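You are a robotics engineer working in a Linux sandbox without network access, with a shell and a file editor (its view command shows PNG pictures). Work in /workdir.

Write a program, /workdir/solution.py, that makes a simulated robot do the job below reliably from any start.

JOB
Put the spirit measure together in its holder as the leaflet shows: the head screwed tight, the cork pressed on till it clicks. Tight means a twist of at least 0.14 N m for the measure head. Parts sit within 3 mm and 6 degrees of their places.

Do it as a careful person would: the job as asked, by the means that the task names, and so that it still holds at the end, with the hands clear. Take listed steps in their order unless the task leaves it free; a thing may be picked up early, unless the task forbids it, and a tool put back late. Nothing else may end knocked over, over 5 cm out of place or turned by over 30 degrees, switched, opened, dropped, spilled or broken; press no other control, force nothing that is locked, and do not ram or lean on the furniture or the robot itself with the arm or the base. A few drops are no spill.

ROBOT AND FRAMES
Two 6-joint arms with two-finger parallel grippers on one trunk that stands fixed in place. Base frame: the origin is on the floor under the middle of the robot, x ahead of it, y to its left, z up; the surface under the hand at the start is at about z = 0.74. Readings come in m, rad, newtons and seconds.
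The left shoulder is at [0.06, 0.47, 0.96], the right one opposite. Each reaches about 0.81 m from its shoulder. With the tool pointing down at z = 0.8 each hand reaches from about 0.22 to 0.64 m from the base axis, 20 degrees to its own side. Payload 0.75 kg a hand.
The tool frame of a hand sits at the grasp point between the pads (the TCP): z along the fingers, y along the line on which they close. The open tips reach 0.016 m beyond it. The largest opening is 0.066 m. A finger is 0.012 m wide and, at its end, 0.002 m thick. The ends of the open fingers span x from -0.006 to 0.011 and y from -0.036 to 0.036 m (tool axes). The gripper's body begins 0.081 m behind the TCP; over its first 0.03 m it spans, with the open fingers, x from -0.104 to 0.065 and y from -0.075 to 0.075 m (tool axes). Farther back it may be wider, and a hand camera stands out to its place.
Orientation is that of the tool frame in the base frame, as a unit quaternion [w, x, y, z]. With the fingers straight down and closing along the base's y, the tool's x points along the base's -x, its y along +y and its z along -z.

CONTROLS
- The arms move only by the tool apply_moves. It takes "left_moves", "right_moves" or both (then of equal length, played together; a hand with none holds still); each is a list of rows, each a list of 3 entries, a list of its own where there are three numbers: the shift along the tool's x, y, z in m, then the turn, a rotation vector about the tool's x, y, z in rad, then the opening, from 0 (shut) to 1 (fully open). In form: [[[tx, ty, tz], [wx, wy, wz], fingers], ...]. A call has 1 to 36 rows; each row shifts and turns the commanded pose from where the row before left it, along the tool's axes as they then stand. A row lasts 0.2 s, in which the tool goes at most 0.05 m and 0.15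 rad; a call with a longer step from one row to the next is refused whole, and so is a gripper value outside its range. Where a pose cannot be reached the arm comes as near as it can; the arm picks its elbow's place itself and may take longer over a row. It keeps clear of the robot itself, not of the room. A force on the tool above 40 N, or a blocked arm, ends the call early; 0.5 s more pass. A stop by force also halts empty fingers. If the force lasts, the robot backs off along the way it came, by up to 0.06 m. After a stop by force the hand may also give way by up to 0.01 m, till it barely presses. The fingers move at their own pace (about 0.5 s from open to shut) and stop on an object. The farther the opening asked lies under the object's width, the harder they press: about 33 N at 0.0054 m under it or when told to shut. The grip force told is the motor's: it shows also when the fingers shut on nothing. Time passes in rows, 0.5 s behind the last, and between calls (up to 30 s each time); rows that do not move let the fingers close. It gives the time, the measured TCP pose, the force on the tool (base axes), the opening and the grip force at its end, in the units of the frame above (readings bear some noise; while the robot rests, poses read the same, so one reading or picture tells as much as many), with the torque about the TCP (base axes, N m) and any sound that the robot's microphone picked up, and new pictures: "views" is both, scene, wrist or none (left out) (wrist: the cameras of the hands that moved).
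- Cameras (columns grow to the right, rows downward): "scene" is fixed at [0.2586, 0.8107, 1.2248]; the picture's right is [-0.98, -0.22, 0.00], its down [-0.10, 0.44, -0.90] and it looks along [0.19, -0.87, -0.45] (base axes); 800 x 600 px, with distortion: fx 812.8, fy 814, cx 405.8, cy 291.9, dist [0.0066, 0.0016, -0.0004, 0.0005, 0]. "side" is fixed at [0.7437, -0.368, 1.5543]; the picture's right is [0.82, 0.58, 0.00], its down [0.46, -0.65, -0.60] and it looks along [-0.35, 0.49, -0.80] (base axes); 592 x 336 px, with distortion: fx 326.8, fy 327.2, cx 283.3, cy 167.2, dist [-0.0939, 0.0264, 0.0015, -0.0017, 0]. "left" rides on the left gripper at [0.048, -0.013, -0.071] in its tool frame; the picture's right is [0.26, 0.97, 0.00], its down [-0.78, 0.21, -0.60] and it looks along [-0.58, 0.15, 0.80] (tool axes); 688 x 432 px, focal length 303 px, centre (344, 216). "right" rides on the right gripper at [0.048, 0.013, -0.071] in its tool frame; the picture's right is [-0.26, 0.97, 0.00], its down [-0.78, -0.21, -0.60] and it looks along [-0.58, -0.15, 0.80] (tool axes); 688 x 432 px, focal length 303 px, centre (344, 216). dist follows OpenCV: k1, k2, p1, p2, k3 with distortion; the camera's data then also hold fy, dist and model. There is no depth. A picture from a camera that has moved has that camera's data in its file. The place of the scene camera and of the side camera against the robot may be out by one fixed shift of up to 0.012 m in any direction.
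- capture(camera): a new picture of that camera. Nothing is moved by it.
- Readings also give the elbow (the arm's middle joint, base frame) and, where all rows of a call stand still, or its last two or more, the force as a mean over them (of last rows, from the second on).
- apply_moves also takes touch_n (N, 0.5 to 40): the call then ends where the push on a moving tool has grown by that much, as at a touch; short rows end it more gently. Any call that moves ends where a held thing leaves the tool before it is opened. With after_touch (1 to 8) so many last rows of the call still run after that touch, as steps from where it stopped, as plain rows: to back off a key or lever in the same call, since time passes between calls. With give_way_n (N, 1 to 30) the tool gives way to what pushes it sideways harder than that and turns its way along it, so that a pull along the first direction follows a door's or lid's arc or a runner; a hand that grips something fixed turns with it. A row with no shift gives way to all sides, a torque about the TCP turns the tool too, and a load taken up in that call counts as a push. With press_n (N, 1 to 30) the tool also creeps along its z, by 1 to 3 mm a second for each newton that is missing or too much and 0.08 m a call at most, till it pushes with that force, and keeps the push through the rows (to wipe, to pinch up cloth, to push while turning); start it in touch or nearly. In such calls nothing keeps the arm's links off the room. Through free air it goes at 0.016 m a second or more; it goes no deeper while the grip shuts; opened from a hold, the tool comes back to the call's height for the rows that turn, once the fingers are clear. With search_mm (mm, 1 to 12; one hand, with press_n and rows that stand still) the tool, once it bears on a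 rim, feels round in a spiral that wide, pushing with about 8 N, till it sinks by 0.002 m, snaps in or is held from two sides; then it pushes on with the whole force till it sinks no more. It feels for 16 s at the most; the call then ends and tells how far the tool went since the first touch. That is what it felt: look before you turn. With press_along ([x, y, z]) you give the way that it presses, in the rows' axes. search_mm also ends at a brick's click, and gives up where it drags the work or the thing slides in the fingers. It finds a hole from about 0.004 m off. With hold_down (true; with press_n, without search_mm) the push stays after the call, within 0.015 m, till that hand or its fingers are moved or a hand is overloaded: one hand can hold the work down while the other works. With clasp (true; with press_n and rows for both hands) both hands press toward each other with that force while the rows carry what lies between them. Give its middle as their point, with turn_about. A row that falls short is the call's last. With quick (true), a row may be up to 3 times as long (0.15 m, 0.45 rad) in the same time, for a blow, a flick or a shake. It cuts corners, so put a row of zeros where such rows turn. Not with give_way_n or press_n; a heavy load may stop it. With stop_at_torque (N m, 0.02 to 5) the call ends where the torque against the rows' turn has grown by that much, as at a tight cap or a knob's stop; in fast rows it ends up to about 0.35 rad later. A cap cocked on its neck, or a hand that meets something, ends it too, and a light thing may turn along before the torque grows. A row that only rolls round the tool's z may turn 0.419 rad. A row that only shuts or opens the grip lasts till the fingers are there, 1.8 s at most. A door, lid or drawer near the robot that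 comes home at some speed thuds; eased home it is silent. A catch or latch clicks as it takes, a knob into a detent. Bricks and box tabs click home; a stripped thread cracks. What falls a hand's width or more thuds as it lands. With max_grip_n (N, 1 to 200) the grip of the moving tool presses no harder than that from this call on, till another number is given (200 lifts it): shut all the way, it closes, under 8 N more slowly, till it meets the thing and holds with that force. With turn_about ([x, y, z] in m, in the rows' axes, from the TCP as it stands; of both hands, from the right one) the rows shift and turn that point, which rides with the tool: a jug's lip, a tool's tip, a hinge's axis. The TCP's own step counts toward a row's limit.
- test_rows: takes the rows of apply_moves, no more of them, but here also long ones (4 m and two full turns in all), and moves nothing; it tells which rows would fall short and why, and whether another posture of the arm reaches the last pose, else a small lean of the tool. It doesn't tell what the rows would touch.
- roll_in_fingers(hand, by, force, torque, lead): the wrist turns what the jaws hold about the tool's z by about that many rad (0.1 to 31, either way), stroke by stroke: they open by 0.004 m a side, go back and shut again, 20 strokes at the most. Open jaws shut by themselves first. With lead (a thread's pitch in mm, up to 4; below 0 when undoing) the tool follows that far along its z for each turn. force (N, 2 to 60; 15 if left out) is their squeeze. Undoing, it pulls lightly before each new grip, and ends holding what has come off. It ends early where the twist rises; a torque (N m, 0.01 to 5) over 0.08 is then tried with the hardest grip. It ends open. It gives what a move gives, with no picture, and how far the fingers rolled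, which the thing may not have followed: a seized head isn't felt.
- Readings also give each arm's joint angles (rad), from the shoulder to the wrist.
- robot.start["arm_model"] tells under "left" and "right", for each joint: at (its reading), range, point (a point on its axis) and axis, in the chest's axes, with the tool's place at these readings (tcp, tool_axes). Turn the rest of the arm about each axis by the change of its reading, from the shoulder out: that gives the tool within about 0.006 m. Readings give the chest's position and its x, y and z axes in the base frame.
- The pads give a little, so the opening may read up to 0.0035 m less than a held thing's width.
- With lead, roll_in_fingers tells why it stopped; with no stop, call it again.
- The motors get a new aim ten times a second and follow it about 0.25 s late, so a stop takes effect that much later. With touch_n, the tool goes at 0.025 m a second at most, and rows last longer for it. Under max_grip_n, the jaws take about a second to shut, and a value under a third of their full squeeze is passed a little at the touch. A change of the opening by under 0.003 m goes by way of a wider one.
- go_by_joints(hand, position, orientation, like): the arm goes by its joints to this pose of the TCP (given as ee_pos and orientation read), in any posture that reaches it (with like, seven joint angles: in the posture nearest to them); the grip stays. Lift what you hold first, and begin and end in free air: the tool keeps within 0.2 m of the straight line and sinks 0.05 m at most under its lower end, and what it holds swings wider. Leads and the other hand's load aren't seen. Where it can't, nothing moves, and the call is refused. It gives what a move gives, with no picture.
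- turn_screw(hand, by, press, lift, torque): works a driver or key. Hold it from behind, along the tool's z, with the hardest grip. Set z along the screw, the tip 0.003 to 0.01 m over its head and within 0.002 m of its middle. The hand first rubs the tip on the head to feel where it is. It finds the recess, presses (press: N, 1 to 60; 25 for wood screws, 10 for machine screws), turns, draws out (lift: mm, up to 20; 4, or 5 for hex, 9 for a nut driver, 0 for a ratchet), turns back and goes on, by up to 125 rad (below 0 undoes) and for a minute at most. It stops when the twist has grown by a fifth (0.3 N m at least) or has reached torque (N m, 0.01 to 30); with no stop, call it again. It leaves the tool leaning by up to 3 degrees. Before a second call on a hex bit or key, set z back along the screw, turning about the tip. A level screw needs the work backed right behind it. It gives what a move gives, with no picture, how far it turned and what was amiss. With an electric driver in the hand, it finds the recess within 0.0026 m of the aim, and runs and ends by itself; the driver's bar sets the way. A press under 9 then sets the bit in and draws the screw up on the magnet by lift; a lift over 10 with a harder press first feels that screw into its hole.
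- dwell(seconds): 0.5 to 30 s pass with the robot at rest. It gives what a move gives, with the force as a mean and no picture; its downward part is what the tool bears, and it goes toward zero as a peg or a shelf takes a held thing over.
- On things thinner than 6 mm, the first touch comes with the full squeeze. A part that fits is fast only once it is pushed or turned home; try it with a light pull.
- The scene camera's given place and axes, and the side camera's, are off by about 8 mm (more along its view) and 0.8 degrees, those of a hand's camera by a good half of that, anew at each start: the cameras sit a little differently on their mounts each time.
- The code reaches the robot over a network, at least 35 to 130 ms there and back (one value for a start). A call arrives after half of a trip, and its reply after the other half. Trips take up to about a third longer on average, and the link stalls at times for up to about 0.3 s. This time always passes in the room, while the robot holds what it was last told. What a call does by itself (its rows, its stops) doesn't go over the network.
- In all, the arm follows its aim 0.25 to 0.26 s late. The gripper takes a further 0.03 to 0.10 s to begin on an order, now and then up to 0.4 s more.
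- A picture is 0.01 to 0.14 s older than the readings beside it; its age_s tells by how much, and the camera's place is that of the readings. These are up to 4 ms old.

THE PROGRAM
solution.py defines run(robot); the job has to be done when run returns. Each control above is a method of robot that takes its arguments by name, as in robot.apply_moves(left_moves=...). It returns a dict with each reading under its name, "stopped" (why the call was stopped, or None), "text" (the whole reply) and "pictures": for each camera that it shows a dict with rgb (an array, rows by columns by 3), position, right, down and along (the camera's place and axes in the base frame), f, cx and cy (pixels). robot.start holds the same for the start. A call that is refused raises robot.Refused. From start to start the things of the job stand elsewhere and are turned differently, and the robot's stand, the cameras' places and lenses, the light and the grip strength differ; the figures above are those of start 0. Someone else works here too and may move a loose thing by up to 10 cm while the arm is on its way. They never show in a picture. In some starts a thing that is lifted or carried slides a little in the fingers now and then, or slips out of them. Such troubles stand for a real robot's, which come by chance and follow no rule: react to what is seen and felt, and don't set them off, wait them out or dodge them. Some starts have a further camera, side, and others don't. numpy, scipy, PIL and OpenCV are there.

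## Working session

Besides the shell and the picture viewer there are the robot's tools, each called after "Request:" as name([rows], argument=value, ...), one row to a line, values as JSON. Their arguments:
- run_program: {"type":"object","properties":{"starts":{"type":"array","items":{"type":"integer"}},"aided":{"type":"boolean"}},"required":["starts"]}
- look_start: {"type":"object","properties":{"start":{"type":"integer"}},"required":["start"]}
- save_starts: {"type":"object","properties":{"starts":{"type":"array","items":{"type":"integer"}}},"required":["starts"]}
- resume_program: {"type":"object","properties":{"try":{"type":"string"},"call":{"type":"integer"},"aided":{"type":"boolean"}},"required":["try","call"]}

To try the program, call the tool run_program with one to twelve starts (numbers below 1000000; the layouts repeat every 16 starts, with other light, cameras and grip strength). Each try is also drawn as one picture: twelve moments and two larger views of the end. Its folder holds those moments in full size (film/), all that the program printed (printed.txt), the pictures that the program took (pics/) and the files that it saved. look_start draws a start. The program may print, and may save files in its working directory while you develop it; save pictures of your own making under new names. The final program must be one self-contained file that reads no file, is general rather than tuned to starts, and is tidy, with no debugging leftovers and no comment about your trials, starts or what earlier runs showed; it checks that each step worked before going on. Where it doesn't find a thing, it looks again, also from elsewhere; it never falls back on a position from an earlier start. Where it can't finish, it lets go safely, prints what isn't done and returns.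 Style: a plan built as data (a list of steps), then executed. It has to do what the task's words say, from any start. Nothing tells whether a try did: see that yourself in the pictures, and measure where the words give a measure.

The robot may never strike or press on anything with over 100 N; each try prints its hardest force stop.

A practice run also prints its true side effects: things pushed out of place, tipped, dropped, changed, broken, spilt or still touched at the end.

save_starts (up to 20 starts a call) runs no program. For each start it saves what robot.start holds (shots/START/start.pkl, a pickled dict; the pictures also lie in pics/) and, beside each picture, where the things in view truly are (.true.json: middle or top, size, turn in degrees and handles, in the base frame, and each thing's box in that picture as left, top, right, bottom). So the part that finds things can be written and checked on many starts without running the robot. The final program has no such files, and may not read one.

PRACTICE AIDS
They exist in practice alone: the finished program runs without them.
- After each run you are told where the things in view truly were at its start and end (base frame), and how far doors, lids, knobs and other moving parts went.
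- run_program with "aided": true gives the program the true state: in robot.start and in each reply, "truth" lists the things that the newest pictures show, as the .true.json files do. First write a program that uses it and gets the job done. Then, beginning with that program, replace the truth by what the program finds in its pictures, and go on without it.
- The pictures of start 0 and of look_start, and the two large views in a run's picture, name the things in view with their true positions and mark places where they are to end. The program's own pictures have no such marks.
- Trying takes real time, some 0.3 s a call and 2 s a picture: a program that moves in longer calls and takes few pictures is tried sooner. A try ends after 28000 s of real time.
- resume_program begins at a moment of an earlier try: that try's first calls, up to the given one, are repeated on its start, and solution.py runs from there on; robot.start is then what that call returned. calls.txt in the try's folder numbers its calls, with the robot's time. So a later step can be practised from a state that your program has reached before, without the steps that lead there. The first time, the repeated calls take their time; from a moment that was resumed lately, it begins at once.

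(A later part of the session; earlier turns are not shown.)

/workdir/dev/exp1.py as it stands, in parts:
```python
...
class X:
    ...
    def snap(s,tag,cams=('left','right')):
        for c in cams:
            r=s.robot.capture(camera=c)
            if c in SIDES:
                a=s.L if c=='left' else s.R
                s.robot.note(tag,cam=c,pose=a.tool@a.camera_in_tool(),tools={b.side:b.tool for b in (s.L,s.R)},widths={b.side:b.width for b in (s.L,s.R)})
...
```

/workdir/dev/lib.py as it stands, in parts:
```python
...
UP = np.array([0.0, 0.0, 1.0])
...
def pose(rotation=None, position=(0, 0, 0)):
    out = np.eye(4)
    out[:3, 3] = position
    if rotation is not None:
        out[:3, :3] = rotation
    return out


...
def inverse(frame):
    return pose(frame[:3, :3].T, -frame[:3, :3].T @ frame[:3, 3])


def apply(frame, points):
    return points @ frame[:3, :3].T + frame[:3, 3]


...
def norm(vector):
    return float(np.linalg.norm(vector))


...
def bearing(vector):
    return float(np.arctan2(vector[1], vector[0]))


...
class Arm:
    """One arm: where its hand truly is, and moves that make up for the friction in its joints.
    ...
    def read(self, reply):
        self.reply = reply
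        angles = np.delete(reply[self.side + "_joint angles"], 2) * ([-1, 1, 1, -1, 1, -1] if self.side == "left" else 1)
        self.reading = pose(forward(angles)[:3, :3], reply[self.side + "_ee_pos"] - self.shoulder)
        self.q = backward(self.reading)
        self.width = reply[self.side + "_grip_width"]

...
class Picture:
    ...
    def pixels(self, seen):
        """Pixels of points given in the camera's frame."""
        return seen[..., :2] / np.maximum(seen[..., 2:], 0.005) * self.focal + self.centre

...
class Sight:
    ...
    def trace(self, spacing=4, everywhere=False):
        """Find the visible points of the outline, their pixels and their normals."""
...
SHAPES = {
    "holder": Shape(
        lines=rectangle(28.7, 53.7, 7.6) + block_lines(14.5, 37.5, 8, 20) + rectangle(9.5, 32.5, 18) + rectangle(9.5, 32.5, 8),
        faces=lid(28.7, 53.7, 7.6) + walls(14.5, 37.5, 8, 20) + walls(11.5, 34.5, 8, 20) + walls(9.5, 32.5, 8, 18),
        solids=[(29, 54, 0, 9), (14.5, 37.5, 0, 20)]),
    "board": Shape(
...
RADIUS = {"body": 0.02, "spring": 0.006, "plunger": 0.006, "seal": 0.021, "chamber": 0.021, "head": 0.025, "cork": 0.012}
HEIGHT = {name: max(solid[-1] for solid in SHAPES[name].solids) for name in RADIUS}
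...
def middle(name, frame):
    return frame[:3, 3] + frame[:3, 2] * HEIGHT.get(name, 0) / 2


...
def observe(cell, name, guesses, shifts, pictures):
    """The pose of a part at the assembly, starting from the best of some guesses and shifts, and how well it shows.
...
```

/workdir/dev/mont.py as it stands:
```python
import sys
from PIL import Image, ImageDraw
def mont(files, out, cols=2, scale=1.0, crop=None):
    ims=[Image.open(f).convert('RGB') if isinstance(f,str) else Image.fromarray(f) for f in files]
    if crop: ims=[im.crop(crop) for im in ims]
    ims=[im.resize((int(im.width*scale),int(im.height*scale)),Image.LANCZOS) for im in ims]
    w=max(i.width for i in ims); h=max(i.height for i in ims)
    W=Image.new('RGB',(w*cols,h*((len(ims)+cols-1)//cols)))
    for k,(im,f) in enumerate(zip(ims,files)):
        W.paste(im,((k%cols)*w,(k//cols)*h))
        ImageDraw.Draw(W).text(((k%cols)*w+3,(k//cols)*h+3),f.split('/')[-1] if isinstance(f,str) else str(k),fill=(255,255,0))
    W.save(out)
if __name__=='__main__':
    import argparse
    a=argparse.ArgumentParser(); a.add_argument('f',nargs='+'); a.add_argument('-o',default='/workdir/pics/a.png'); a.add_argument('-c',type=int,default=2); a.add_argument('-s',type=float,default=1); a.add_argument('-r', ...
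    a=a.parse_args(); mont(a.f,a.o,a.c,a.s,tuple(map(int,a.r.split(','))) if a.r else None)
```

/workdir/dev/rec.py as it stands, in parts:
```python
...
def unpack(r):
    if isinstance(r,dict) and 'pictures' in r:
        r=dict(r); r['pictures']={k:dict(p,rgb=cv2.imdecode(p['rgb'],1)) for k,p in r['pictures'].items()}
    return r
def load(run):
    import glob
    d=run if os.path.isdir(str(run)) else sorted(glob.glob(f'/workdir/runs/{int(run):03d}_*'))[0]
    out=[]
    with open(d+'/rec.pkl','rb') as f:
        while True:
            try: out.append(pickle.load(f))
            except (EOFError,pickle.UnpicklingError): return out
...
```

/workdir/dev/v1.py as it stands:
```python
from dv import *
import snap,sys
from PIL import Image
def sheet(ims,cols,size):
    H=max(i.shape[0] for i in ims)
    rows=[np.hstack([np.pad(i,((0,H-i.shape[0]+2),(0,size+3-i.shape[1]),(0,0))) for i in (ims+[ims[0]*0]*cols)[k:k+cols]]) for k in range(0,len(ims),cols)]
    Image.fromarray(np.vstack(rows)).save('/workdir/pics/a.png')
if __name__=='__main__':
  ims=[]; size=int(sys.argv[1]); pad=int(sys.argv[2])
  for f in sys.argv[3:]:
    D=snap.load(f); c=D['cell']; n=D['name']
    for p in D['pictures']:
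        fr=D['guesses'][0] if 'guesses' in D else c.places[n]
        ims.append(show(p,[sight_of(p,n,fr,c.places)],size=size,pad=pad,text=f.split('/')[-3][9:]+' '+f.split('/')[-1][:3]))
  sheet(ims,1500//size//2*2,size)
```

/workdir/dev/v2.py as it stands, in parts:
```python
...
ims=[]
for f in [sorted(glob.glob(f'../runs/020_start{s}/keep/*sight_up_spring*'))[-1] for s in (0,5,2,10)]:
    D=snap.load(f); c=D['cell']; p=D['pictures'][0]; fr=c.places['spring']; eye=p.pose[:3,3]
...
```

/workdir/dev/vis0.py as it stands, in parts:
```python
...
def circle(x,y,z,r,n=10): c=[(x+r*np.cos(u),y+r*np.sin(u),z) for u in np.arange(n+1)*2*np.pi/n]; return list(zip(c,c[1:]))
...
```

```bash
cd /workdir/runs; for d in 021_*; do echo "== $d"; grep -E "^(FIT|SEATED|LOST|SCREW|  in |  settle|Trouble|solution)" $d/log.txt | sed -E 's/ +/ /g; s/\[ /[/g' | cut -c1-70 | head -40 | paste -sd'|' ; done
```

```text
== 021_start16
FIT body left 0.1 tilt 0.1 t 108.4| in [0.6 -0.2 1.2] axis [0. -0.] t 146.9|SEATED [-0.2 0.4 -0.6]|FIT spring left 0.92 tilt 0.85 t 152.4| in [5.2 -0.1 44.9] axis [-0.21 -0.01] t 199.2|SEATED None|FIT plunger right 0.3 tilt 0.73 t 204.0| in [5. -0. 39.9] axis [0. -0.] t 255.3| in [4.8 -1.9 42.6] axis [0.01 -0.02] t 284.3| in [2.1 0.1 44.7] axis [-0.02 -0. ] t 310.2| in [1.6 0. 41.7] axis [0. -0.01] t 336.8| in [4. -0.8 40.9] axis [-0.04 -0.03] t 367.4
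== 021_start18
FIT body left 0.23 tilt 0.6 t 105.5| in [-0.3 -0.2 3.5] axis [-0.01 0.01] t 171.2|SEATED [-0.2 -0.5 -1. ]|FIT spring right 0.4 tilt 0.35 t 176.3| in [-4.2 -3.9 48. ] axis [0.14 0.16] t 229.1| in [7.2 8. 49.8] axis [-0.11 -0.1 ] t 248.4
== 021_start19
FIT body left 0.18 tilt 0.48 t 110.8| in [-0.6 -0.6 -0.1] axis [-0.01 0. ] t 157.6|SEATED [0.1 0.1 -1.3]|FIT spring right 0.58 tilt 0.6 t 162.8
== 021_start21
FIT body left 0.13 tilt 0.48 t 106.0| in [1.3 -0.9 1.4] axis [-0.02 0.03] t 154.9|SEATED [-0. -0.5 -1.7]|FIT spring left 1.2 tilt 0.85 t 160.2| in [2. -0.5 47.8] axis [0.03 -0.2 ] t 215.9| in [1.8 -1.8 41.6] axis [0.02 -0.18] t 246.4|SEATED None|FIT plunger right 0.12 tilt 0.35 t 252.0| in [-4.1 -3.7 19.1] axis [0.08 0.1 ] t 301.6|SEATED [0. -1.3 0.2]|FIT seal right 0.25 tilt 0.35 t 306.8| settle 3 [-0.1 0.3 0.3]|SEATED None|FIT chamber left 0.36 tilt 0.48 t 356.7| in [0.2 -0.9 23.8] axis [-0.11 0.14] t 424.3|LOST chamber
== 021_start23
FIT body left 0.1 tilt 0.48 t 102.4| in [0.3 -1. 0.3] axis [0. 0.02] t 149.3|SEATED [-0.3 -0.7 -0.9]|FIT spring left 0.77 tilt 0.6 t 154.8| in [0.8 -0.8 42.5] axis [0.01 -0.03] t 197.7|SEATED None|FIT plunger right 0.29 tilt 0.73 t 202.7| in [1.1 2.5 42.6] axis [-0.01 -0.03] t 261.5| in [2.5 1.4 12.1] axis [0.08 0.04] t 287.2|SEATED [-0.3 -0.7 0.2]|FIT seal right 0.39 tilt 0.73 t 292.1| settle 8 [0.1 -0.1 0. ]|SEATED None|FIT chamber left 0.3 tilt 0.23 t 340.0| in [1. -1.4 1.5] axis [0.04 -0.06] t 391.0|SEATED [0. -0.7 -0.3]|FIT head left 0.62 tilt 0.48 t 396.0| in [-1. 2.5 4.9] axis [0.03 -0.06] t 464.0|SEATED [-1.2 1.2 1.7]|SCREW left 35 tilt 0.23 t 469.0|FIT cork right 0.73 tilt 0.73 t 780.5
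== 021_start26
FIT body right 0.31 tilt 0.85 t 102.4| in [0.8 0.8 9.3] axis [-0.06 -0.04] t 152.8| in [-0.9 -0.6 9.3] axis [-0.05 -0.05] t 185.1| in [-0.4 0.9 9. ] axis [-0.05 -0.04] t 228.9| in [-0.7 1.1 11. ] axis [-0.05 -0.05] t 276.6| in [6.6 2.6 10.7] axis [-0.14 -0.08] t 308.1
```

```bash
cd /workdir/runs; ls -l --time-style=full-iso ../solution.py 021_*/log.txt | awk '{print $7,$9}' | cut -c1-8,19- | paste -sd' '; for d in 021_*; do echo "== $d"; grep -E "^(FIT|  work_in|  line_up|  in )" $d/log.txt | sed -E 's/ +/ /g; s/\[ /[/g' | cut -c1-170 | head -24 ; done
```

```text
23:43:59 ../solution.py 00:04:33 021_start16/log.txt 23:57:22 021_start18/log.txt 23:54:33 021_start19/log.txt 00:09:59 021_start21/log.txt 00:26:22 021_start23/log.txt 00:01:49 021_start26/log.txt
== 021_start16
FIT body left 0.1 tilt 0.1 t 108.4
 line_up 5 [0.004 0.003 -0.001] tilt 0.09
 work_in 14 -0.4,-0.2,15,0 -0.1,0.1,13,1 0.6,0.5,11,0 1.1,0.0,11,2 0.9,-0.2,8,1 1.9,0.5,6,4 1.9,0.4,5,6 1.7,0.3,1,4
 in [0.6 -0.2 1.2] axis [0. -0.] t 146.9
FIT spring left 0.92 tilt 0.85 t 152.4
 line_up 4 [-0.006 -0.005 0. ] tilt 1.24
 work_in 12 0.0,0.5,51,0 -0.2,0.2,49,0 -0.2,0.2,48,1 0.1,-0.7,46,1 0.3,-1.2,45,2 0.6,-1.9,45,4 -0.6,0.1,43,3
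 in [5.2 -0.1 44.9] axis [-0.21 -0.01] t 199.2
FIT plunger right 0.3 tilt 0.73 t 204.0
 line_up 2 [0.01 -0.018 -0. ] tilt 0.68
 work_in 26 0.3,-0.0,43,0 0.0,1.4,42,2 1.4,1.6,41,5 -0.8,0.6,41,8 -0.8,0.5,42,8 -0.1,0.1,41,9 0.8,-0.5,42,10 0.7,-1.0,41,10 0.5,-1.4,41,11 0.6,-1.4,41,11
 in [5. -0. 39.9] axis [0. -0.] t 255.3
 line_up 3 [0.004 -0.002 -0. ] tilt 0.68
 work_in 26 -0.5,-0.2,43,0 -0.2,0.5,42,2 1.4,1.1,41,4 0.5,1.0,41,7 -0.3,0.6,41,8 -1.3,0.4,41,9 -1.3,0.2,42,10 0.0,-0.5,41,10 0.6,-0.6,42,11 1.4,-0.6,41,11
 in [4.8 -1.9 42.6] axis [0.01 -0.02] t 284.3
 line_up 2 [0.022 -0.001 -0. ] tilt 0.71
 work_in 26 -0.7,-0.0,43,0 1.1,-0.9,44,3 0.3,0.3,44,7 -0.2,0.3,43,8 -0.3,0.7,44,8 -0.8,-0.1,42,9 1.3,-0.2,43,11 -0.7,1.2,44,9 -0.7,-1.4,42,9 0.6,-0.2,45,14
 in [2.1 0.1 44.7] axis [-0.02 -0. ] t 310.2
 line_up 2 [-0.008 -0. -0. ] tilt 0.74
 work_in 26 -0.2,-0.6,44,0 -0.2,-0.0,43,2 0.6,0.6,42,5 2.4,1.5,42,7 -1.0,1.1,42,8 -1.6,1.0,42,9 -0.6,0.1,42,10 -0.3,-0.3,42,10 0.7,-0.5,43,11 0.9,-0.4,42,11
 in [1.6 0. 41.7] axis [0. -0.01] t 336.8
 line_up 3 [-0.005 0.003 -0. ] tilt 0.75
 work_in 26 -0.8,-0.1,43,0 -0.6,0.0,42,2 0.8,-0.0,42,5 2.3,0.5,41,7 0.8,0.0,41,8 -1.3,0.3,41,9 -1.4,0.1,41,10 0.9,0.1,41,10 0.7,-0.2,41,11 0.7,-0.2,41,11
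 in [4. -0.8 40.9] axis [-0.04 -0.03] t 367.4
== 021_start18
FIT body left 0.23 tilt 0.6 t 105.5
 line_up 2 [-0.005 -0. 0.01 ] tilt 0.6
 work_in 45 -0.0,0.0,17,0 0.5,-1.8,18,7 0.0,1.0,14,7 0.6,-0.8,12,8 0.1,0.6,6,10 -0.3,0.9,4,10 -0.3,0.8,4,10 -0.3,0.8,3,10 -0.4,0.3,3,10
 in [-0.3 -0.2 3.5] axis [-0.01 0.01] t 171.2
FIT spring right 0.4 tilt 0.35 t 176.3
 line_up 5 [0.001 -0.007 0. ] tilt 0.32
 work_in 15 -0.5,-0.7,52,0 -0.4,-0.5,52,2 -0.4,-0.2,52,4 -0.0,0.1,51,5 0.7,1.3,50,6 0.0,0.7,46,4 -0.1,0.5,44,5 0.7,1.1,43,8 0.7,1.1,43,8
 in [-4.2 -3.9 48. ] axis [0.14 0.16] t 229.1
 line_up 3 [0.001 0.001 -0. ] tilt 0.3
 work_in 12 0.4,-0.4,53,0 -0.1,0.2,52,1 -0.2,0.3,51,2 -0.3,0.2,48,1 -0.9,-0.4,46,1 -0.8,-0.3,44,2 -0.7,-0.1,42,2
 in [7.2 8. 49.8] axis [-0.11 -0.1 ] t 248.4
== 021_start19
FIT body left 0.18 tilt 0.48 t 110.8
 line_up 3 [0.004 0.002 0.005] tilt 0.46
 work_in 20 0.4,-0.7,17,0 0.1,0.6,14,-0 0.7,0.4,14,3 1.3,0.1,13,5 -0.5,-1.2,9,4 -0.7,-1.3,6,7 -0.9,-1.2,2,8 -0.8,-1.4,-0,7
 in [-0.6 -0.6 -0.1] axis [-0.01 0. ] t 157.6
FIT spring right 0.58 tilt 0.6 t 162.8
== 021_start21
FIT body left 0.13 tilt 0.48 t 106.0
 line_up 4 [0.006 0.004 -0.006] tilt 0.46
 work_in 17 -0.2,0.2,15,0 -0.0,0.0,13,1 -0.0,0.1,13,2 0.3,-0.1,12,3 0.5,-0.5,11,4 0.4,-0.3,9,4 1.4,-1.0,8,7 0.6,-0.5,4,5 0.2,-0.2,1,6 0.2,-0.2,1,6
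 in [1.3 -0.9 1.4] axis [-0.02 0.03] t 154.9
FIT spring left 1.2 tilt 0.85 t 160.2
 line_up 4 [-0.002 0.006 -0. ] tilt 1.23
 work_in 26 -0.2,0.1,52,0 1.0,1.0,49,-0 0.6,-0.6,49,3 0.6,-0.8,48,4 -0.3,-0.4,47,7 -0.3,-0.2,47,9 -0.3,0.3,47,10 0.4,0.7,46,10 0.4,-0.4,47,11 0.5,-0.7,47,11
 in [2. -0.5 47.8] axis [0.03 -0.2 ] t 215.9
 line_up 3 [-0.003 0.003 -0. ] tilt 1.24
 work_in 20 -0.1,0.4,51,0 0.5,0.4,48,1 0.6,-0.7,47,3 0.2,-1.1,47,6 -0.5,-0.0,44,7 -0.2,-0.1,44,9 -0.2,0.1,44,10 -0.2,0.1,43,10
 in [1.8 -1.8 41.6] axis [0.02 -0.18] t 246.4
FIT plunger right 0.12 tilt 0.35 t 252.0
 line_up 2 [0.008 -0.001 0. ] tilt 0.33
 work_in 22 -0.6,0.4,41,0 0.5,-0.4,39,1 1.2,0.9,37,2 0.1,-0.3,31,0 1.1,0.5,30,5 0.7,0.0,24,6 0.3,0.1,19,6 -0.2,-0.4,15,6 -0.2,-0.4,15,6
 in [-4.1 -3.7 19.1] axis [0.08 0.1 ] t 301.6
FIT seal right 0.25 tilt 0.35 t 306.8
 line_up 4 [0.003 0.002 0. ] tilt 0.36
FIT chamber left 0.36 tilt 0.48 t 356.7
 line_up 2 [-0.003 0.005 0. ] tilt 0.47
 work_in 26 1.0,-5.7,22,0 -2.9,-4.0,22,3 -3.5,-3.3,22,6 -0.5,-2.0,23,8 4.9,5.9,27,10 -1.0,2.5,26,9 1.1,-0.3,25,10 1.2,-0.5,24,10 0.3,-1.0,24,11 0.1,-1.0,24,11
 in [0.2 -0.9 23.8] axis [-0.11 0.14] t 424.3
 line_up 2 [0. -0.005 -0. ] tilt 0.46
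== 021_start23
FIT body left 0.1 tilt 0.48 t 102.4
 line_up 3 [-0.002 -0.003 0.006] tilt 0.46
 work_in 18 -0.5,0.4,16,0 -0.1,0.3,14,0 0.1,0.4,10,0 -0.3,-0.3,10,3 0.5,-1.5,10,5 0.6,-0.6,4,5 0.6,-0.6,1,5
 in [0.3 -1. 0.3] axis [0. 0.02] t 149.3
FIT spring left 0.77 tilt 0.6 t 154.8
 line_up 2 [0.001 0.003 -0. ] tilt 0.42
 work_in 12 0.2,0.2,53,-0 -0.4,0.5,51,0 -0.4,0.6,50,2 0.1,0.5,48,2 0.2,0.3,45,1 0.5,-0.2,44,2 1.3,-0.6,42,3
 in [0.8 -0.8 42.5] axis [0.01 -0.03] t 197.7
FIT plunger right 0.29 tilt 0.73 t 202.7
 line_up 3 [0.001 -0.004 0. ] tilt 0.7
 work_in 28 -0.4,-0.3,43,0 -0.6,0.0,44,5 0.2,1.4,45,7 0.9,-0.5,42,8 -1.0,-0.5,39,8 -0.7,-1.3,37,6 -0.6,-0.8,37,11 1.0,2.0,42,14
 in [1.1 2.5 42.6] axis [-0.01 -0.03] t 261.5
 line_up 2 [0.001 -0.012 0. ] tilt 0.68
 work_in 24 -0.1,-0.2,42,0 -0.8,0.1,41,2 -0.6,0.2,38,1 1.5,1.1,39,5 0.4,-0.5,32,3 0.4,-0.0,30,6 -0.2,0.2,24,6 -0.3,0.1,19,7 -0.8,-0.4,14,5
 in [2.5 1.4 12.1] axis [0.08 0.04] t 287.2
FIT seal right 0.39 tilt 0.73 t 292.1
 line_up 3 [0.005 -0.001 -0. ] tilt 0.7
FIT chamber left 0.3 tilt 0.23 t 340.0
 line_up 2 [-0.001 0.004 -0. ] tilt 0.23
 work_in 16 -0.5,0.2,9,0 -0.3,0.2,7,-0 -0.3,0.4,5,0 -0.4,0.5,3,0 0.9,0.4,3,2 2.4,-0.2,3,4 2.9,-0.4,2,6 2.6,-0.7,2,9 0.8,-0.2,1,8
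 in [1. -1.4 1.5] axis [0.04 -0.06] t 391.0
FIT head left 0.62 tilt 0.48 t 396.0
 line_up 2 [-0.005 -0.003 0. ] tilt 0.47
 work_in 45 -0.5,0.6,14,0 0.3,0.7,8,-1 2.5,-1.7,4,7 -0.5,-1.1,4,7 -1.0,-0.6,4,7 -0.9,-0.0,4,7 -0.8,0.4,4,7 -0.6,0.7,4,7 -0.5,0.7,4,7
== 021_start26
FIT body right 0.31 tilt 0.85 t 102.4
 line_up 2 [0.004 0.003 0.003] tilt 0.85
 work_in 26 0.1,-0.8,17,0 -0.7,-0.3,16,2 -0.2,1.0,17,6 0.2,1.0,14,6 -0.5,-0.7,9,5 0.4,0.2,9,7 1.0,0.6,9,10 1.0,0.7,9,10 -0.4,-0.4,9,11 -0.7,-0.6,9,11
 in [0.8 0.8 9.3] axis [-0.06 -0.04] t 152.8
 line_up 2 [0. 0.001 0. ] tilt 0.84
 work_in 26 0.2,0.1,17,0 -1.6,-1.9,11,-3 -0.1,1.4,9,-1 1.7,2.3,9,2 0.0,0.1,9,5 0.2,-0.2,9,7 0.2,0.1,9,10 0.3,0.2,9,10 -0.4,-0.2,9,11 -0.9,-0.6,9,11
 in [-0.9 -0.6 9.3] axis [-0.05 -0.05] t 185.1
 line_up 2 [0.007 -0.002 0.002] tilt 0.84
 work_in 41 -0.2,0.5,17,0 -0.2,-0.1,12,-0 1.7,1.7,10,4 0.9,0.1,9,7 0.4,0.1,9,9 0.1,-0.1,9,9 -0.4,-0.3,9,9 -0.4,0.9,9,10 -0.4,0.9,9,11 -0.4,0.9,9,11
 in [-0.4 0.9 9. ] axis [-0.05 -0.04] t 228.9
 line_up 2 [0.002 0.003 -0.005] tilt 0.84
 work_in 45 -0.4,0.3,17,0 -0.9,-2.3,12,1 1.3,1.4,10,5 0.2,0.5,9,10 0.1,0.4,9,10 -0.1,0.4,9,10 -0.3,0.3,9,10 -0.7,-0.4,9,11 -0.7,-0.6,9,11
 in [-0.7 1.1 11. ] axis [-0.05 -0.05] t 276.6
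 line_up 2 [-0.002 -0.002 -0.002] tilt 0.84
 work_in 26 0.2,0.9,16,0 0.4,-1.0,13,0 0.4,-0.3,11,1 0.7,0.1,11,4 1.1,0.6,11,7 1.4,1.3,11,9 -0.3,0.6,11,10 -0.4,0.3,11,10 -1.9,-0.3,10,11 -2.1,-0.2,11,11
 in [6.6 2.6 10.7] axis [-0.14 -0.08] t 308.1
```

```bash
cd /workdir/runs; sed -n '/^SCREW/,$p' 021_start23/log.txt | sed -E 's/ +/ /g; s/\[ /[/g' | cut -c1-220 | head -40; ls 021_start23 021_start23/film
```

```text
SCREW left 35 tilt 0.23 t 469.0
 sight head 0.47 [-1.4 0.2 1. ]
 stroke 0 w 0.0507 m [0.06, 0.04, 0.03] turn 1.7 1.7 m [-0.03, -0.04, 0.05] f [-8.6 6.8 3.8] off [1.1 -1.3 -0.3] ["left joints allow a turn about the tool's z of: [2.094, -4.014]"]
 stroke 1 w 0.0501 m [-0.05, -0.06, -0.01] turn 1.69 3.38 m [-0.08, -0.08, 0.06] f [-9.4 6.4 2. ] off [0.1 -1.4 -3.6] ["left joints allow a turn about the tool's z of: [2.094, -4.014]"]
 stroke 2 w 0.049 m [0.04, 0.01, 0.01] turn 1.69 5.07 m [-0.18, -0.11, 0.08] f [-9.2 5.8 3.3] off [0.4 -1.7 -1.1] ["left joints allow a turn about the tool's z of: [2.094, -4.014]"]
 stroke 3 w 0.0501 m [-0.05, -0.06, -0.04] turn 1.69 6.76 m [-0.12, -0.13, 0.1] f [-8.3 6.6 3.9] off [0.5 -1.2 -1.2] ["left joints allow a turn about the tool's z of: [2.094, -4.014]"]
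 stroke 4 w 0.0504 m [-0.05, -0.07, -0.02] turn 1.69 8.45 m [-0.07, -0.06, 0.1] f [-8.8 7.2 3.7] off [0.8 -1.1 -0.9] ["left joints allow a turn about the tool's z of: [2.094, -4.014]"]
 stroke 5 w 0.0504 m [0.0, -0.08, -0.02] turn 1.69 10.14 m [-0.02, -0.09, 0.05] f [-9.2 6.7 3.8] off [1. -1.2 -0.4] ["left joints allow a turn about the tool's z of: [2.094, -4.014]"]
 stroke 6 w 0.0498 m [0.02, 0.05, 0.01] turn 1.69 11.84 m [-0.01, -0.12, 0.07] f [-9.6 7. 4.7] off [1.4 -0.8 0.1] ["left joints allow a turn about the tool's z of: [2.094, -4.014]"]
 stroke 7 w 0.0493 m [0.11, 0.15, 0.03] turn 1.69 13.53 m [-0.2, -0.11, 0.1] f [-7. 5.7 3.1] off [0. -0.5 -2.8] ["left joints allow a turn about the tool's z of: [2.094, -4.014]"]
 stroke 8 w 0.0498 m [0.17, 0.09, 0.03] turn 1.69 15.22 m [-0.05, -0.19, 0.11] f [-7. 6.3 2.1] off [0. 0. -3.1] ["left joints allow a turn about the tool's z of: [2.094, -4.014]"]
 stroke 9 w 0.0504 m [-0.11, -0.04, -0.03] turn 1.69 16.91 m [0.0, -0.16, 0.09] f [-8.5 5.6 3. ] off [0.5 -0.7 -1. ] ["left joints allow a turn about the tool's z of: [2.094, -4.014]"]
 stroke 10 w 0.0504 m [0.18, 0.12, 0.03] turn 1.69 18.6 m [-0.02, -0.13, 0.16] f [-9. 5.8 3.1] off [0.4 -1.1 -1.1] ["left joints allow a turn about the tool's z of: [2.094, -4.014]"]
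 stroke 11 w 0.0498 m [-0.01, -0.07, -0.03] turn 1.69 20.29 m [-0.06, -0.1, 0.11] f [-8.8 6.9 3.4] off [0.5 -0.9 -1.1] ["left joints allow a turn about the tool's z of: [2.094, -4.014]"]
 stroke 12 w 0.049 m [0.03, 0.05, -0.02] turn 1.7 21.99 m [0.04, -0.03, 0.02] f [-5.9 2.4 7.8] off [-3.1 -7.8 4.8] ["left joints allow a turn about the tool's z of: [2.094, -4.014]"]
 stroke 13 w 0.049 m [0.07, 0.05, 0.0] turn 1.65 23.65 m [-0.01, -0.12, 0.14] f [-6.3 21.7 4.1] off [19.1 26.5 -5.6] ["left joints allow a turn about the tool's z of: [2.094, -4.014]"]
 stroke 14 w 0.049 m [-0.01, -0.06, -0.03] turn 1.73 25.38 m [-0.17, -0.21, 0.12] f [-9.8 -13.5 -0.9] off [-22.4 -31.4 1.5] ["left joints allow a turn about the tool's z of: [2.094, -4.014]"]
 stroke 15 w 0.0493 m [0.06, 0.02, 0.01] turn 1.74 27.12 m [-0.06, -0.11, 0.09] f [-4.2 -17.6 0.1] off [-22.2 -32. 0.9] ["left joints allow a turn about the tool's z of: [2.094, -4.014]"]
CHECK step 8 call 490 t 780.5 cpu 66
FIT cork right 0.73 tilt 0.73 t 780.5
 sight cork 0.89 [-0.7 1.1 -1.9]
 sight cork 0.83 [1.3 -0.5 -1.2]
 grip cork True 0.0238 32.7
 watch 25 [0.06 0.16 0.12] own [-0.07 -0.05 0.03]
 observe cork tally [[70, 116], [0, 0], [0, 0], [27, 157], [28, 41], [0, 6], [2, 6], [44, 120]] from guess [-1. -2.7 4.6] axis [0.078 0.11 ] sway [-0.6 0. 0. ] sd [0.56 0.54 0.3 ]
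 observe cork tally [[115, 130], [0, 0], [0, 0], [13, 127], [36, 39], [0, 4], [1, 8], [9, 104]] from guess [1.8 1.1 -2.1] axis [-0.082 -0.06 ] sway [0. -0. -0.] sd [0.6 0.56 0.34]
 observe cork tally [[121, 130], [0, 0], [2, 5], [3, 64], [12, 42], [0, 2], [0, 10], [2, 93]] from guess [0.1 -0.1 1. ] axis [-0.005 -0.017] sway [0.1 0.4 -0. ] sd [0.68 0.56 0.5 ]
Traceback (most recent call last):
 File "solution.py", line 1689, in run
 try: f(cell,*a); break
 ~^^^^^^^^^
 File "solution.py", line 1564, in fit_part
 insert(cell, arm, part)
 ~~~~~~^^^^^^^^^^^^^^^^^
 File "solution.py", line 1539, in insert
 line_up(cell, arm, part, attempt > 0)
 ~~~~~~~^^^^^^^^^^^^^^^^^^^^^^^^^^^^^^
 File "solution.py", line 1485, in line_up
 tool = shifted(square_tool(cell, arm, part, 2.0 * (carried or k > 0)), hover)
 ~~~~~~~~~~~^^^^^^^^^^^^^^^^^^^^^^^^^^^^^^^^^^^^^^^^^^^
021_start23:
calls.txt
film
film.png
keep
log.txt
pics
printed.txt
rec.pkl
solution.py

021_start23/film:
00_0s.png
01_25s.png
02_65s.png
03_108s.png
04_152s.png
05_194s.png
06_269s.png
07_339s.png
08_475s.png
09_602s.png
10_798s.png
11_811s.png
```

View /workdir/runs/021_start23/film.png

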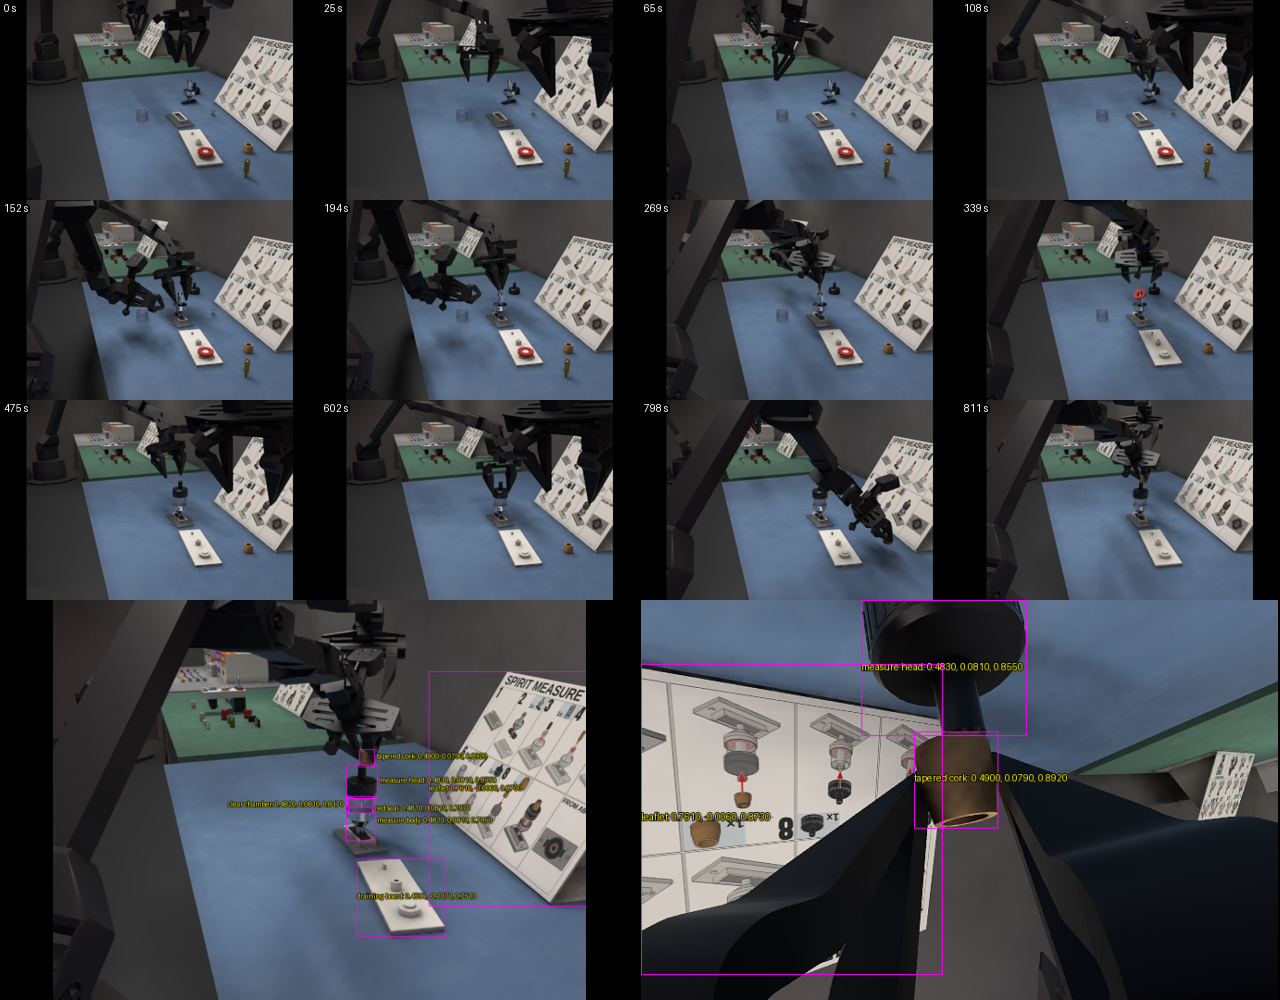

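```bash
cd /workdir/dev; cat > r1.py <<'E'
import rec,numpy as np,sys
from lib import *
np.set_printoptions(precision=2,suppress=True,linewidth=200)
L=[e for e in rec.load('/workdir/runs/'+sys.argv[1]) if e[0]!='note']; s=sys.argv[2]
class R: start=rec.unpack(L[0][2])
a=Arm(R,s)
for n,(name,kw,r) in enumerate(L):
    if n<int(sys.argv[3]) or n>int(sys.argv[4]) or 'left_ee_pos' not in r: continue
    a.read(r); rows=kw.get(s+'_moves',[])
    print(n,r['time'],len(rows),[k[:5] for k in kw if 'moves' not in k],(np.array(r[s+'_ee_pos'])*1e3).round(1),round(bearing(a.reading[:3,1]),2),r[s+'_grip_width'],r[s+'_contact_force'],r[s+'_moment'],r['stopped'] or '')
E
python r1.py 021_start23 left 455 478 | sed -E 's/ +/ /g'; grep -n "" ../runs/021_start23/calls.txt | sed -n '380,384p' | cut -c1-200
```

```text
455 641.4 36 ['stop_'] [480.4 84.2 850.3] 0.02 0.0498 [-7.0, 6.3, 2.1] [-0.05, -0.19, 0.11] 
456 643.6 3 ['max_g'] [480.4 84.1 850.3] 0.02 0.0658 [-1.7, 0.8, 0.1] [-0.05, 0.02, 0.04] 
457 648.0 19 [] [480.8 88. 850.7] 1.71 0.0658 [-7.4, 7.6, -0.1] [-0.18, -0.09, -0.05] 
458 648.8 1 [] [481.7 87.3 851.6] 1.72 0.0658 [-7.1, 7.5, -0.7] [-0.16, -0.11, -0.01] 
459 651.1 3 ['max_g'] [482.2 87.5 851.7] 1.71 0.0504 [-5.5, 4.2, -0.1] [-0.11, -0.04, -0.03] 
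460 658.9 36 ['stop_'] [480.9 83.5 852.4] 0.02 0.0504 [-8.5, 5.6, 3.0] [0.0, -0.16, 0.09] 
461 661.1 3 ['max_g'] [480.9 83.4 852.5] 0.02 0.0661 [-1.1, 1.4, 0.2] [-0.02, 0.02, 0.0] 
462 665.5 19 [] [482.7 87.8 852.6] 1.72 0.0661 [-5.7, 6.8, -1.3] [-0.16, -0.07, -0.05] 
463 667.8 3 ['max_g'] [482.8 87.5 852.5] 1.72 0.0504 [-1.3, 1.7, 3.5] [0.18, 0.12, 0.03] 
464 678.8 36 ['stop_'] [480.8 83.1 852.3] 0.02 0.0504 [-9.0, 5.8, 3.1] [-0.02, -0.13, 0.16] 
465 681.0 3 ['max_g'] [480.8 83. 852.3] 0.02 0.0661 [-2.1, 1.5, 0.0] [0.02, 0.04, -0.01] 
466 685.4 19 [] [481.7 88.3 851.3] 1.72 0.0661 [-7.4, 7.5, 0.9] [-0.12, -0.15, -0.06] 
467 687.7 3 ['max_g'] [481.7 88. 851.5] 1.72 0.0498 [-4.6, 6.3, 0.4] [-0.01, -0.07, -0.03] 
468 695.5 36 ['stop_'] [480.9 83.3 852.3] 0.02 0.0498 [-8.8, 6.9, 3.4] [-0.06, -0.1, 0.11] 
469 697.5 3 ['max_g'] [480.9 83.3 852.4] 0.02 0.0658 [-1.3, 2.0, -0.8] [-0.07, 0.01, 0.02] 
470 701.9 19 [] [482.9 88.5 852.9] 1.72 0.0658 [-7.8, 7.6, -0.8] [-0.19, -0.08, -0.01] 
471 702.6 1 [] [482.4 87.4 852.3] 1.72 0.0658 [-6.7, 6.7, -1.5] [-0.23, -0.08, -0.04] 
472 705.2 3 ['max_g'] [482.4 87.1 852.3] 1.72 0.049 [-3.6, 5.4, 1.5] [0.03, 0.05, -0.02] 
473 714.5 36 ['stop_'] [477.3 76.5 858.2] 0.01 0.0325 [-5.9, 2.4, 7.8] [0.04, -0.03, 0.02] 
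474 717.0 3 ['max_g'] [477.8 76.3 858.4] 0.01 0.0658 [-3.4, 2.8, -0.7] [-0.1, -0.12, 0.01] 
475 721.5 20 [] [481.6 88. 852. ] 1.72 0.0658 [-6.1, 7.3, 0.3] [-0.14, -0.08, -0.06] 
476 724.0 3 ['max_g'] [481.5 87.7 852.4] 1.72 0.049 [-4.1, 4.2, 1.9] [0.07, 0.05, 0.0] 
477 733.8 36 ['stop_'] [499. 110.4 847.7] 0.06 0.0305 [-6.3, 21.7, 4.1] [-0.01, -0.12, 0.14] 
478 735.2 3 ['max_g'] [480.7 86. 847.9] 0.02 0.0661 [-6.4, 5.5, 0.3] [0.14, 0.13, -0.09] 
380:380 444.3 s apply_moves
381:381 445.1 s apply_moves
382:382 445.8 s apply_moves
383:383 446.6 s apply_moves
384:384 447.3 s apply_moves
```

```bash
cd /workdir/dev; cat v2.py dv.py; for s in 16 19 21 23 26; do ls ../runs/021_start$s/keep | sed 's/.pkl//; s/observe/o/; s/sight_up/s/' | paste -sd' ' | cut -c1-900; done
```

```text
from v1 import *
ims=[]
for f in [sorted(glob.glob(f'../runs/020_start{s}/keep/*sight_up_spring*'))[-1] for s in (0,5,2,10)]:
    D=snap.load(f); c=D['cell']; p=D['pictures'][0]; fr=c.places['spring']; eye=p.pose[:3,3]
    raw=[r for n,k,r in rec.load(f.split('/keep')[0])[:D['n']+1] if n=='capture'][-1]; rgb=rec.unpack(raw)['pictures'][p.arm.side]['rgb']
    side=unit(np.cross(UP,eye-fr[:3,3])); g=lattice(np.arange(28,-6,-.08),np.arange(-10,10,.08))*MM
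    P=fr[:3,3]+g[:,:1]*UP+g[:,1:]*side; u=p.pixels(apply(inverse(p.pose),P)).reshape(425,250,2).astype(np.float32)
    im=cv2.remap(rgb,u,None,cv2.INTER_CUBIC); im=(255*(im/255)**.7).astype(np.uint8)
    for z in range(0,23,2): cv2.line(im,(0,int((28-z)/.08)),(12,int((28-z)/.08)),(255,0,0))
    cv2.putText(im,f'elev {np.degrees(np.arcsin(unit(eye-fr[:3,3]-UP*.011)[2])):.0f}',(20,14),0,.45,(255,255,0)); ims.append(im)
sheet(ims,4,250)
"""dev drawing helpers"""
from lib import *
from mont import mont
import pickle,json,glob,time
np.set_printoptions(precision=4,suppress=True,linewidth=200)
def show(pic,sights,size=320,pad=20,gamma=.7,text=None,whole=False):
    U=[s.trace(2.5).pixels for s in sights]; A=np.vstack(U+[np.zeros((0,2))]); h,w=pic.cover.shape
    if not len(A) or whole: A=np.array([[0,0],[w,h]])
    lo=np.maximum(A.min(0)-pad,0).astype(int); hi=np.minimum(A.max(0)+pad,[w,h]).astype(int); zoom=size/max(hi-lo)
    im=cv2.resize((255*(pic.image[lo[1]:hi[1],lo[0]:hi[0]]/255)**gamma).astype(np.uint8),None,fx=zoom,fy=zoom,interpolation=cv2.INTER_CUBIC)
    for k,u in enumerate(U):
        for p in (u-lo+.5)*zoom-.5: cv2.circle(im,(int(p[0]*16),int(p[1]*16)),12,[(0,255,0),(255,0,255),(255,255,0),(0,255,255)][k%4],-1,cv2.LINE_AA,4)
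    if text: cv2.putText(im,text,(22,12),0,.42,(255,255,255))
    return im
def shot(s): return pickle.load(open(f'/workdir/shots/{s}/start.pkl','rb'))
def truth(s):
    d={}
    for f in glob.glob(f'/workdir/shots/{s%16}/pics/*.true.json'):
        for t in json.load(open(f))['things']: d[t['name'].split()[-1]]=t
    return d
import rec
class Still:
    class Refused(Exception): pass
    def __init__(s,start): s.start=start
def rundir(s,runs=(11,12)):
    return [d for r in runs for d in glob.glob(f'/workdir/runs/{r:03d}_start{s}')][0]
def survey(s):
    L=rec.load(rundir(s)); c=Cell(Still(rec.unpack(L[0][2]))); x=[k['x'] for n,k,r in L if n=='note'][0]
    for i,a in enumerate(c.arms): a.errors=x[18*i:18*i+18]
    c.places['holder']=standing(*x[36:]); P=[]
    for n,k,r in L:
        if n=='apply_moves':
            for a in c.arms: a.read(r)
        if n=='capture': P.append(c.picture(k['camera'],rec.unpack(r)['pictures'][k['camera']]))
    return c,P
HEIGHT=dict(body=.094,spring=.022,plunger=.046,seal=.005,chamber=.036,head=.051,cork=.024,board=.023)
def true_places(s):
    T={}
    for k,t in truth(s).items():
        if k in HEIGHT: T[k]=standing(*t['centre'][:2],np.radians(t['yaw']-90*(k=='body')),round(t['centre'][2]-HEIGHT[k]/2-.74,3)*(t['centre'][2]-HEIGHT[k]/2>.743))
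    if s==9: T['board']=standing(.353,-.21,np.radians(-58))
    T['seal'][2,3]=.758
    return T
001_check_1 002_s_body 003_s_body 004_o_body 005_o_body 006_o_body 007_o_body 008_o_body 009_check_2 010_s_spring 011_s_spring 012_o_spring 013_o_spring 014_o_spring 015_o_spring 016_o_spring 017_o_spring 018_check_3 019_s_plunger 020_s_plunger 021_o_plunger 022_o_plunger 023_o_plunger 024_o_plunger 025_o_plunger 026_o_plunger 027_o_plunger 028_o_plunger 029_o_plunger 030_o_plunger 031_o_plunger 032_o_plunger 033_o_plunger 034_o_plunger 035_o_plunger 036_o_plunger 037_o_plunger 038_o_plunger 039_o_plunger 040_o_plunger
001_check_1 002_s_body 003_s_body 004_o_body 005_o_body 006_o_body 007_o_body 008_o_body 009_check_2 010_s_spring 011_s_spring 012_o_spring
001_check_1 002_s_body 003_s_body 004_o_body 005_o_body 006_o_body 007_o_body 008_o_body 009_check_2 010_s_spring 011_s_spring 012_o_spring 013_o_spring 014_o_spring 015_o_spring 016_o_spring 017_o_spring 018_o_spring 019_o_spring 020_o_spring 021_o_spring 022_check_3 023_s_plunger 024_s_plunger 025_o_plunger 026_o_plunger 027_o_plunger 028_o_plunger 029_o_plunger 030_check_4 031_s_seal 032_s_seal 033_o_seal 034_o_seal 035_o_seal 036_o_seal 037_o_seal 038_check_5 039_s_chamber 040_s_chamber 041_o_chamber 042_o_chamber 043_o_chamber 044_o_chamber 045_o_chamber 046_o_chamber 047_o_chamber
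001_check_1 002_s_body 003_s_body 004_o_body 005_o_body 006_o_body 007_o_body 008_o_body 009_check_2 010_s_spring 011_s_spring 012_o_spring 013_o_spring 014_o_spring 015_o_spring 016_o_spring 017_check_3 018_s_plunger 019_s_plunger 020_o_plunger 021_o_plunger 022_o_plunger 023_o_plunger 024_o_plunger 025_o_plunger 026_o_plunger 027_o_plunger 028_o_plunger 029_check_4 030_s_seal 031_s_seal 032_o_seal 033_o_seal 034_o_seal 035_o_seal 036_o_seal 037_check_5 038_s_chamber 039_s_chamber 040_o_chamber 041_o_chamber 042_o_chamber 043_o_chamber 044_o_chamber 045_check_6 046_s_head 047_s_head 048_o_head 049_o_head 050_o_head 051_o_head 052_o_head 053_check_7 054_s_head 055_check_8 056_s_cork 057_s_cork 058_o_cork 059_o_cork 060_o_cork
001_check_1 002_s_body 003_s_body 004_o_body 005_o_body 006_o_body 007_o_body 008_o_body 009_o_body 010_o_body 011_o_body 012_o_body 013_o_body 014_o_body 015_o_body 016_o_body 017_o_body 018_o_body 019_o_body 020_o_body 021_o_body 022_o_body 023_o_body
```

```bash
cd /workdir/dev; cat > v3.py <<'E'
"""rerun observe on kept states and draw the fitted outlines: v3.py size run:start:num ..."""
from v1 import *
import lib
np.set_printoptions(precision=2,suppress=True,linewidth=200)
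def files(args):
    for a in args:
        r,s,ns=a.split(':')
        for n in ns.split(','): yield glob.glob(f'../runs/{int(r):03d}_start{s}*/keep/{int(n):03d}_*')[0]
if __name__=='__main__':
  size=int(sys.argv[1]); ims=[]; O=[]
  lib.keep=lambda tag,cell,**k: O.append(k['sights']) if tag=='overlay' else 0
  lib.log=lambda *a,**k: print(*a)
  for f in files(sys.argv[2:]):
    D=snap.load(f); c=D['cell']; n=D['name']; print(f.split('/')[2][4:],f.split('/')[-1][:3],end='')
    fr,sc=observe(c,n,D['guesses'],D['shifts'],D['pictures']); S=O[-1]; m=len(S)//2
    for k in (0,1):
        ss=S[k*m:(k+1)*m]; p=ss[0].picture; keepers=[s for s in ss if n=='body' or s.shape is not SHAPES['holder']]
        ctr=p.pixels(apply(inverse(p.pose),middle(n,fr)-UP*.008)); half=max(.03,HEIGHT[n]*.75,RADIUS[n]*1.6)*p.focal[0]/norm(p.pose[:3,3]-fr[:3,3]); z=size/2/half
        M=np.array([[z,0,size/2-z*ctr[0]],[0,z,size/2-z*ctr[1]]]); im=cv2.warpAffine((255*(p.image/255)**.65).astype(np.uint8),M,(size,size),flags=cv2.INTER_CUBIC)
        for j,s in enumerate(ss):
            for u in s.trace(3).pixels@M[:,:2].T+M[:,2]: cv2.circle(im,(int(u[0]*16),int(u[1]*16)),11,[(0,255,0),(255,0,255),(255,255,0),(0,255,255)][j%4],-1,cv2.LINE_AA,4)
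        cv2.putText(im,f.split('/')[2][9:]+' '+f.split('/')[-1][:3],(2,12),0,.42,(255,255,255)); ims.append(im)
  sheet(ims,1500//size//2*2,size)
E
python v3.py 245 21:16:12,16 21:19:12 21:21:12,20 21:23:15 21:18:14 21:21:36,37 21:23:35,36 21:26:8 | cut -c1-200
```

```text
start16 012  observe spring tally [[27, 46], [0, 0], [64, 115], [9, 24], [12, 16], [77, 153]] from guess [ 1.4 -0.2  1.3] axis [ 0.03 -0.01] sway [ 0.2  0.1 -0.1] sd [0.51 0.51 0.27]
start16 016  observe spring tally [[18, 25], [0, 0], [53, 94], [2, 10], [5, 14], [83, 151]] from guess [ 5.9 -0.2  2. ] axis [-0.2  -0.01] sway [ 0.1 -0.1 -0. ] sd [0.71 0.47 0.3 ]
start19 012  observe spring tally [[28, 48], [9, 12], [96, 168], [7, 22], [0, 0], [66, 131]] from guess [3.5 3.4 0. ] axis [-0.17 -0.2 ] sway [-0.  -0.1 -0. ] sd [0.51 0.47 0.28]
start21 012  observe spring tally [[25, 49], [0, 0], [78, 123], [6, 19], [28, 37], [61, 144]] from guess [ 1.5 -0.9  5.4] axis [ 0.05 -0.11] sway [ 0.2  0.1 -0. ] sd [0.37 0.63 0.26]
start21 020  observe spring tally [[11, 19], [0, 0], [71, 116], [9, 29], [25, 34], [63, 134]] from guess [ 2.3 -1.8 -1.8] axis [ 0.01 -0.18] sway [ 0.2 -0.  -0. ] sd [0.36 0.75 0.39]
start23 015  observe spring tally [[15, 44], [24, 26], [103, 192], [0, 6], [0, 0], [78, 144]] from guess [-0.7  1.3  1.8] axis [0.   0.08] sway [ 0.5  0.2 -0.1] sd [0.5  1.12 0.92]
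start18 014  observe spring tally [[29, 49], [11, 12], [79, 128], [14, 28], [0, 0], [58, 110]] from guess [ 2.8  2.5 -0.5] axis [-0.08 -0.09] sway [-0. -0. -0.] sd [0.49 0.44 0.29]
start21 036  observe seal tally [[79, 158], [136, 170], [127, 220], [8, 30], [23, 30], [53, 106]] from guess [ 0.8  0.5 -0.2] axis [-0.04 -0.04] sway [ 0.   0.1 -0. ] sd [0.4  0.37 0.31]
start21 037  observe seal tally [[9, 65], [29, 36], [59, 115], [42, 113], [97, 123], [80, 152]] from guess [ 0.8 -1.1 43.6] axis [-0.01 -0.01] sway [-0.   0.1 -0. ] sd [0.81 0.89 0.51]
start23 035  observe seal tally [[97, 157], [15, 16], [102, 178], [50, 69], [22, 27], [66, 113]] from guess [-0.4 -0.4  0.2] axis [0.01 0.02] sway [-0.   0.1  0. ] sd [0.33 0.45 0.22]
start23 036  observe seal tally [[9, 89], [21, 25], [76, 112], [32, 117], [24, 26], [67, 130]] from guess [-0.5  0.2 45.8] axis [0. 0.] sway [0.  0.1 0. ] sd [0.8  0.91 0.42]
start26 008  observe body tally [[26, 236], [0, 0], [92, 236], [150, 240]] from guess [ 1.1 -1.   0.5] axis [-0.03 -0.03] sway [0. 0. 0.] sd [0.26 0.83 0.24]
```

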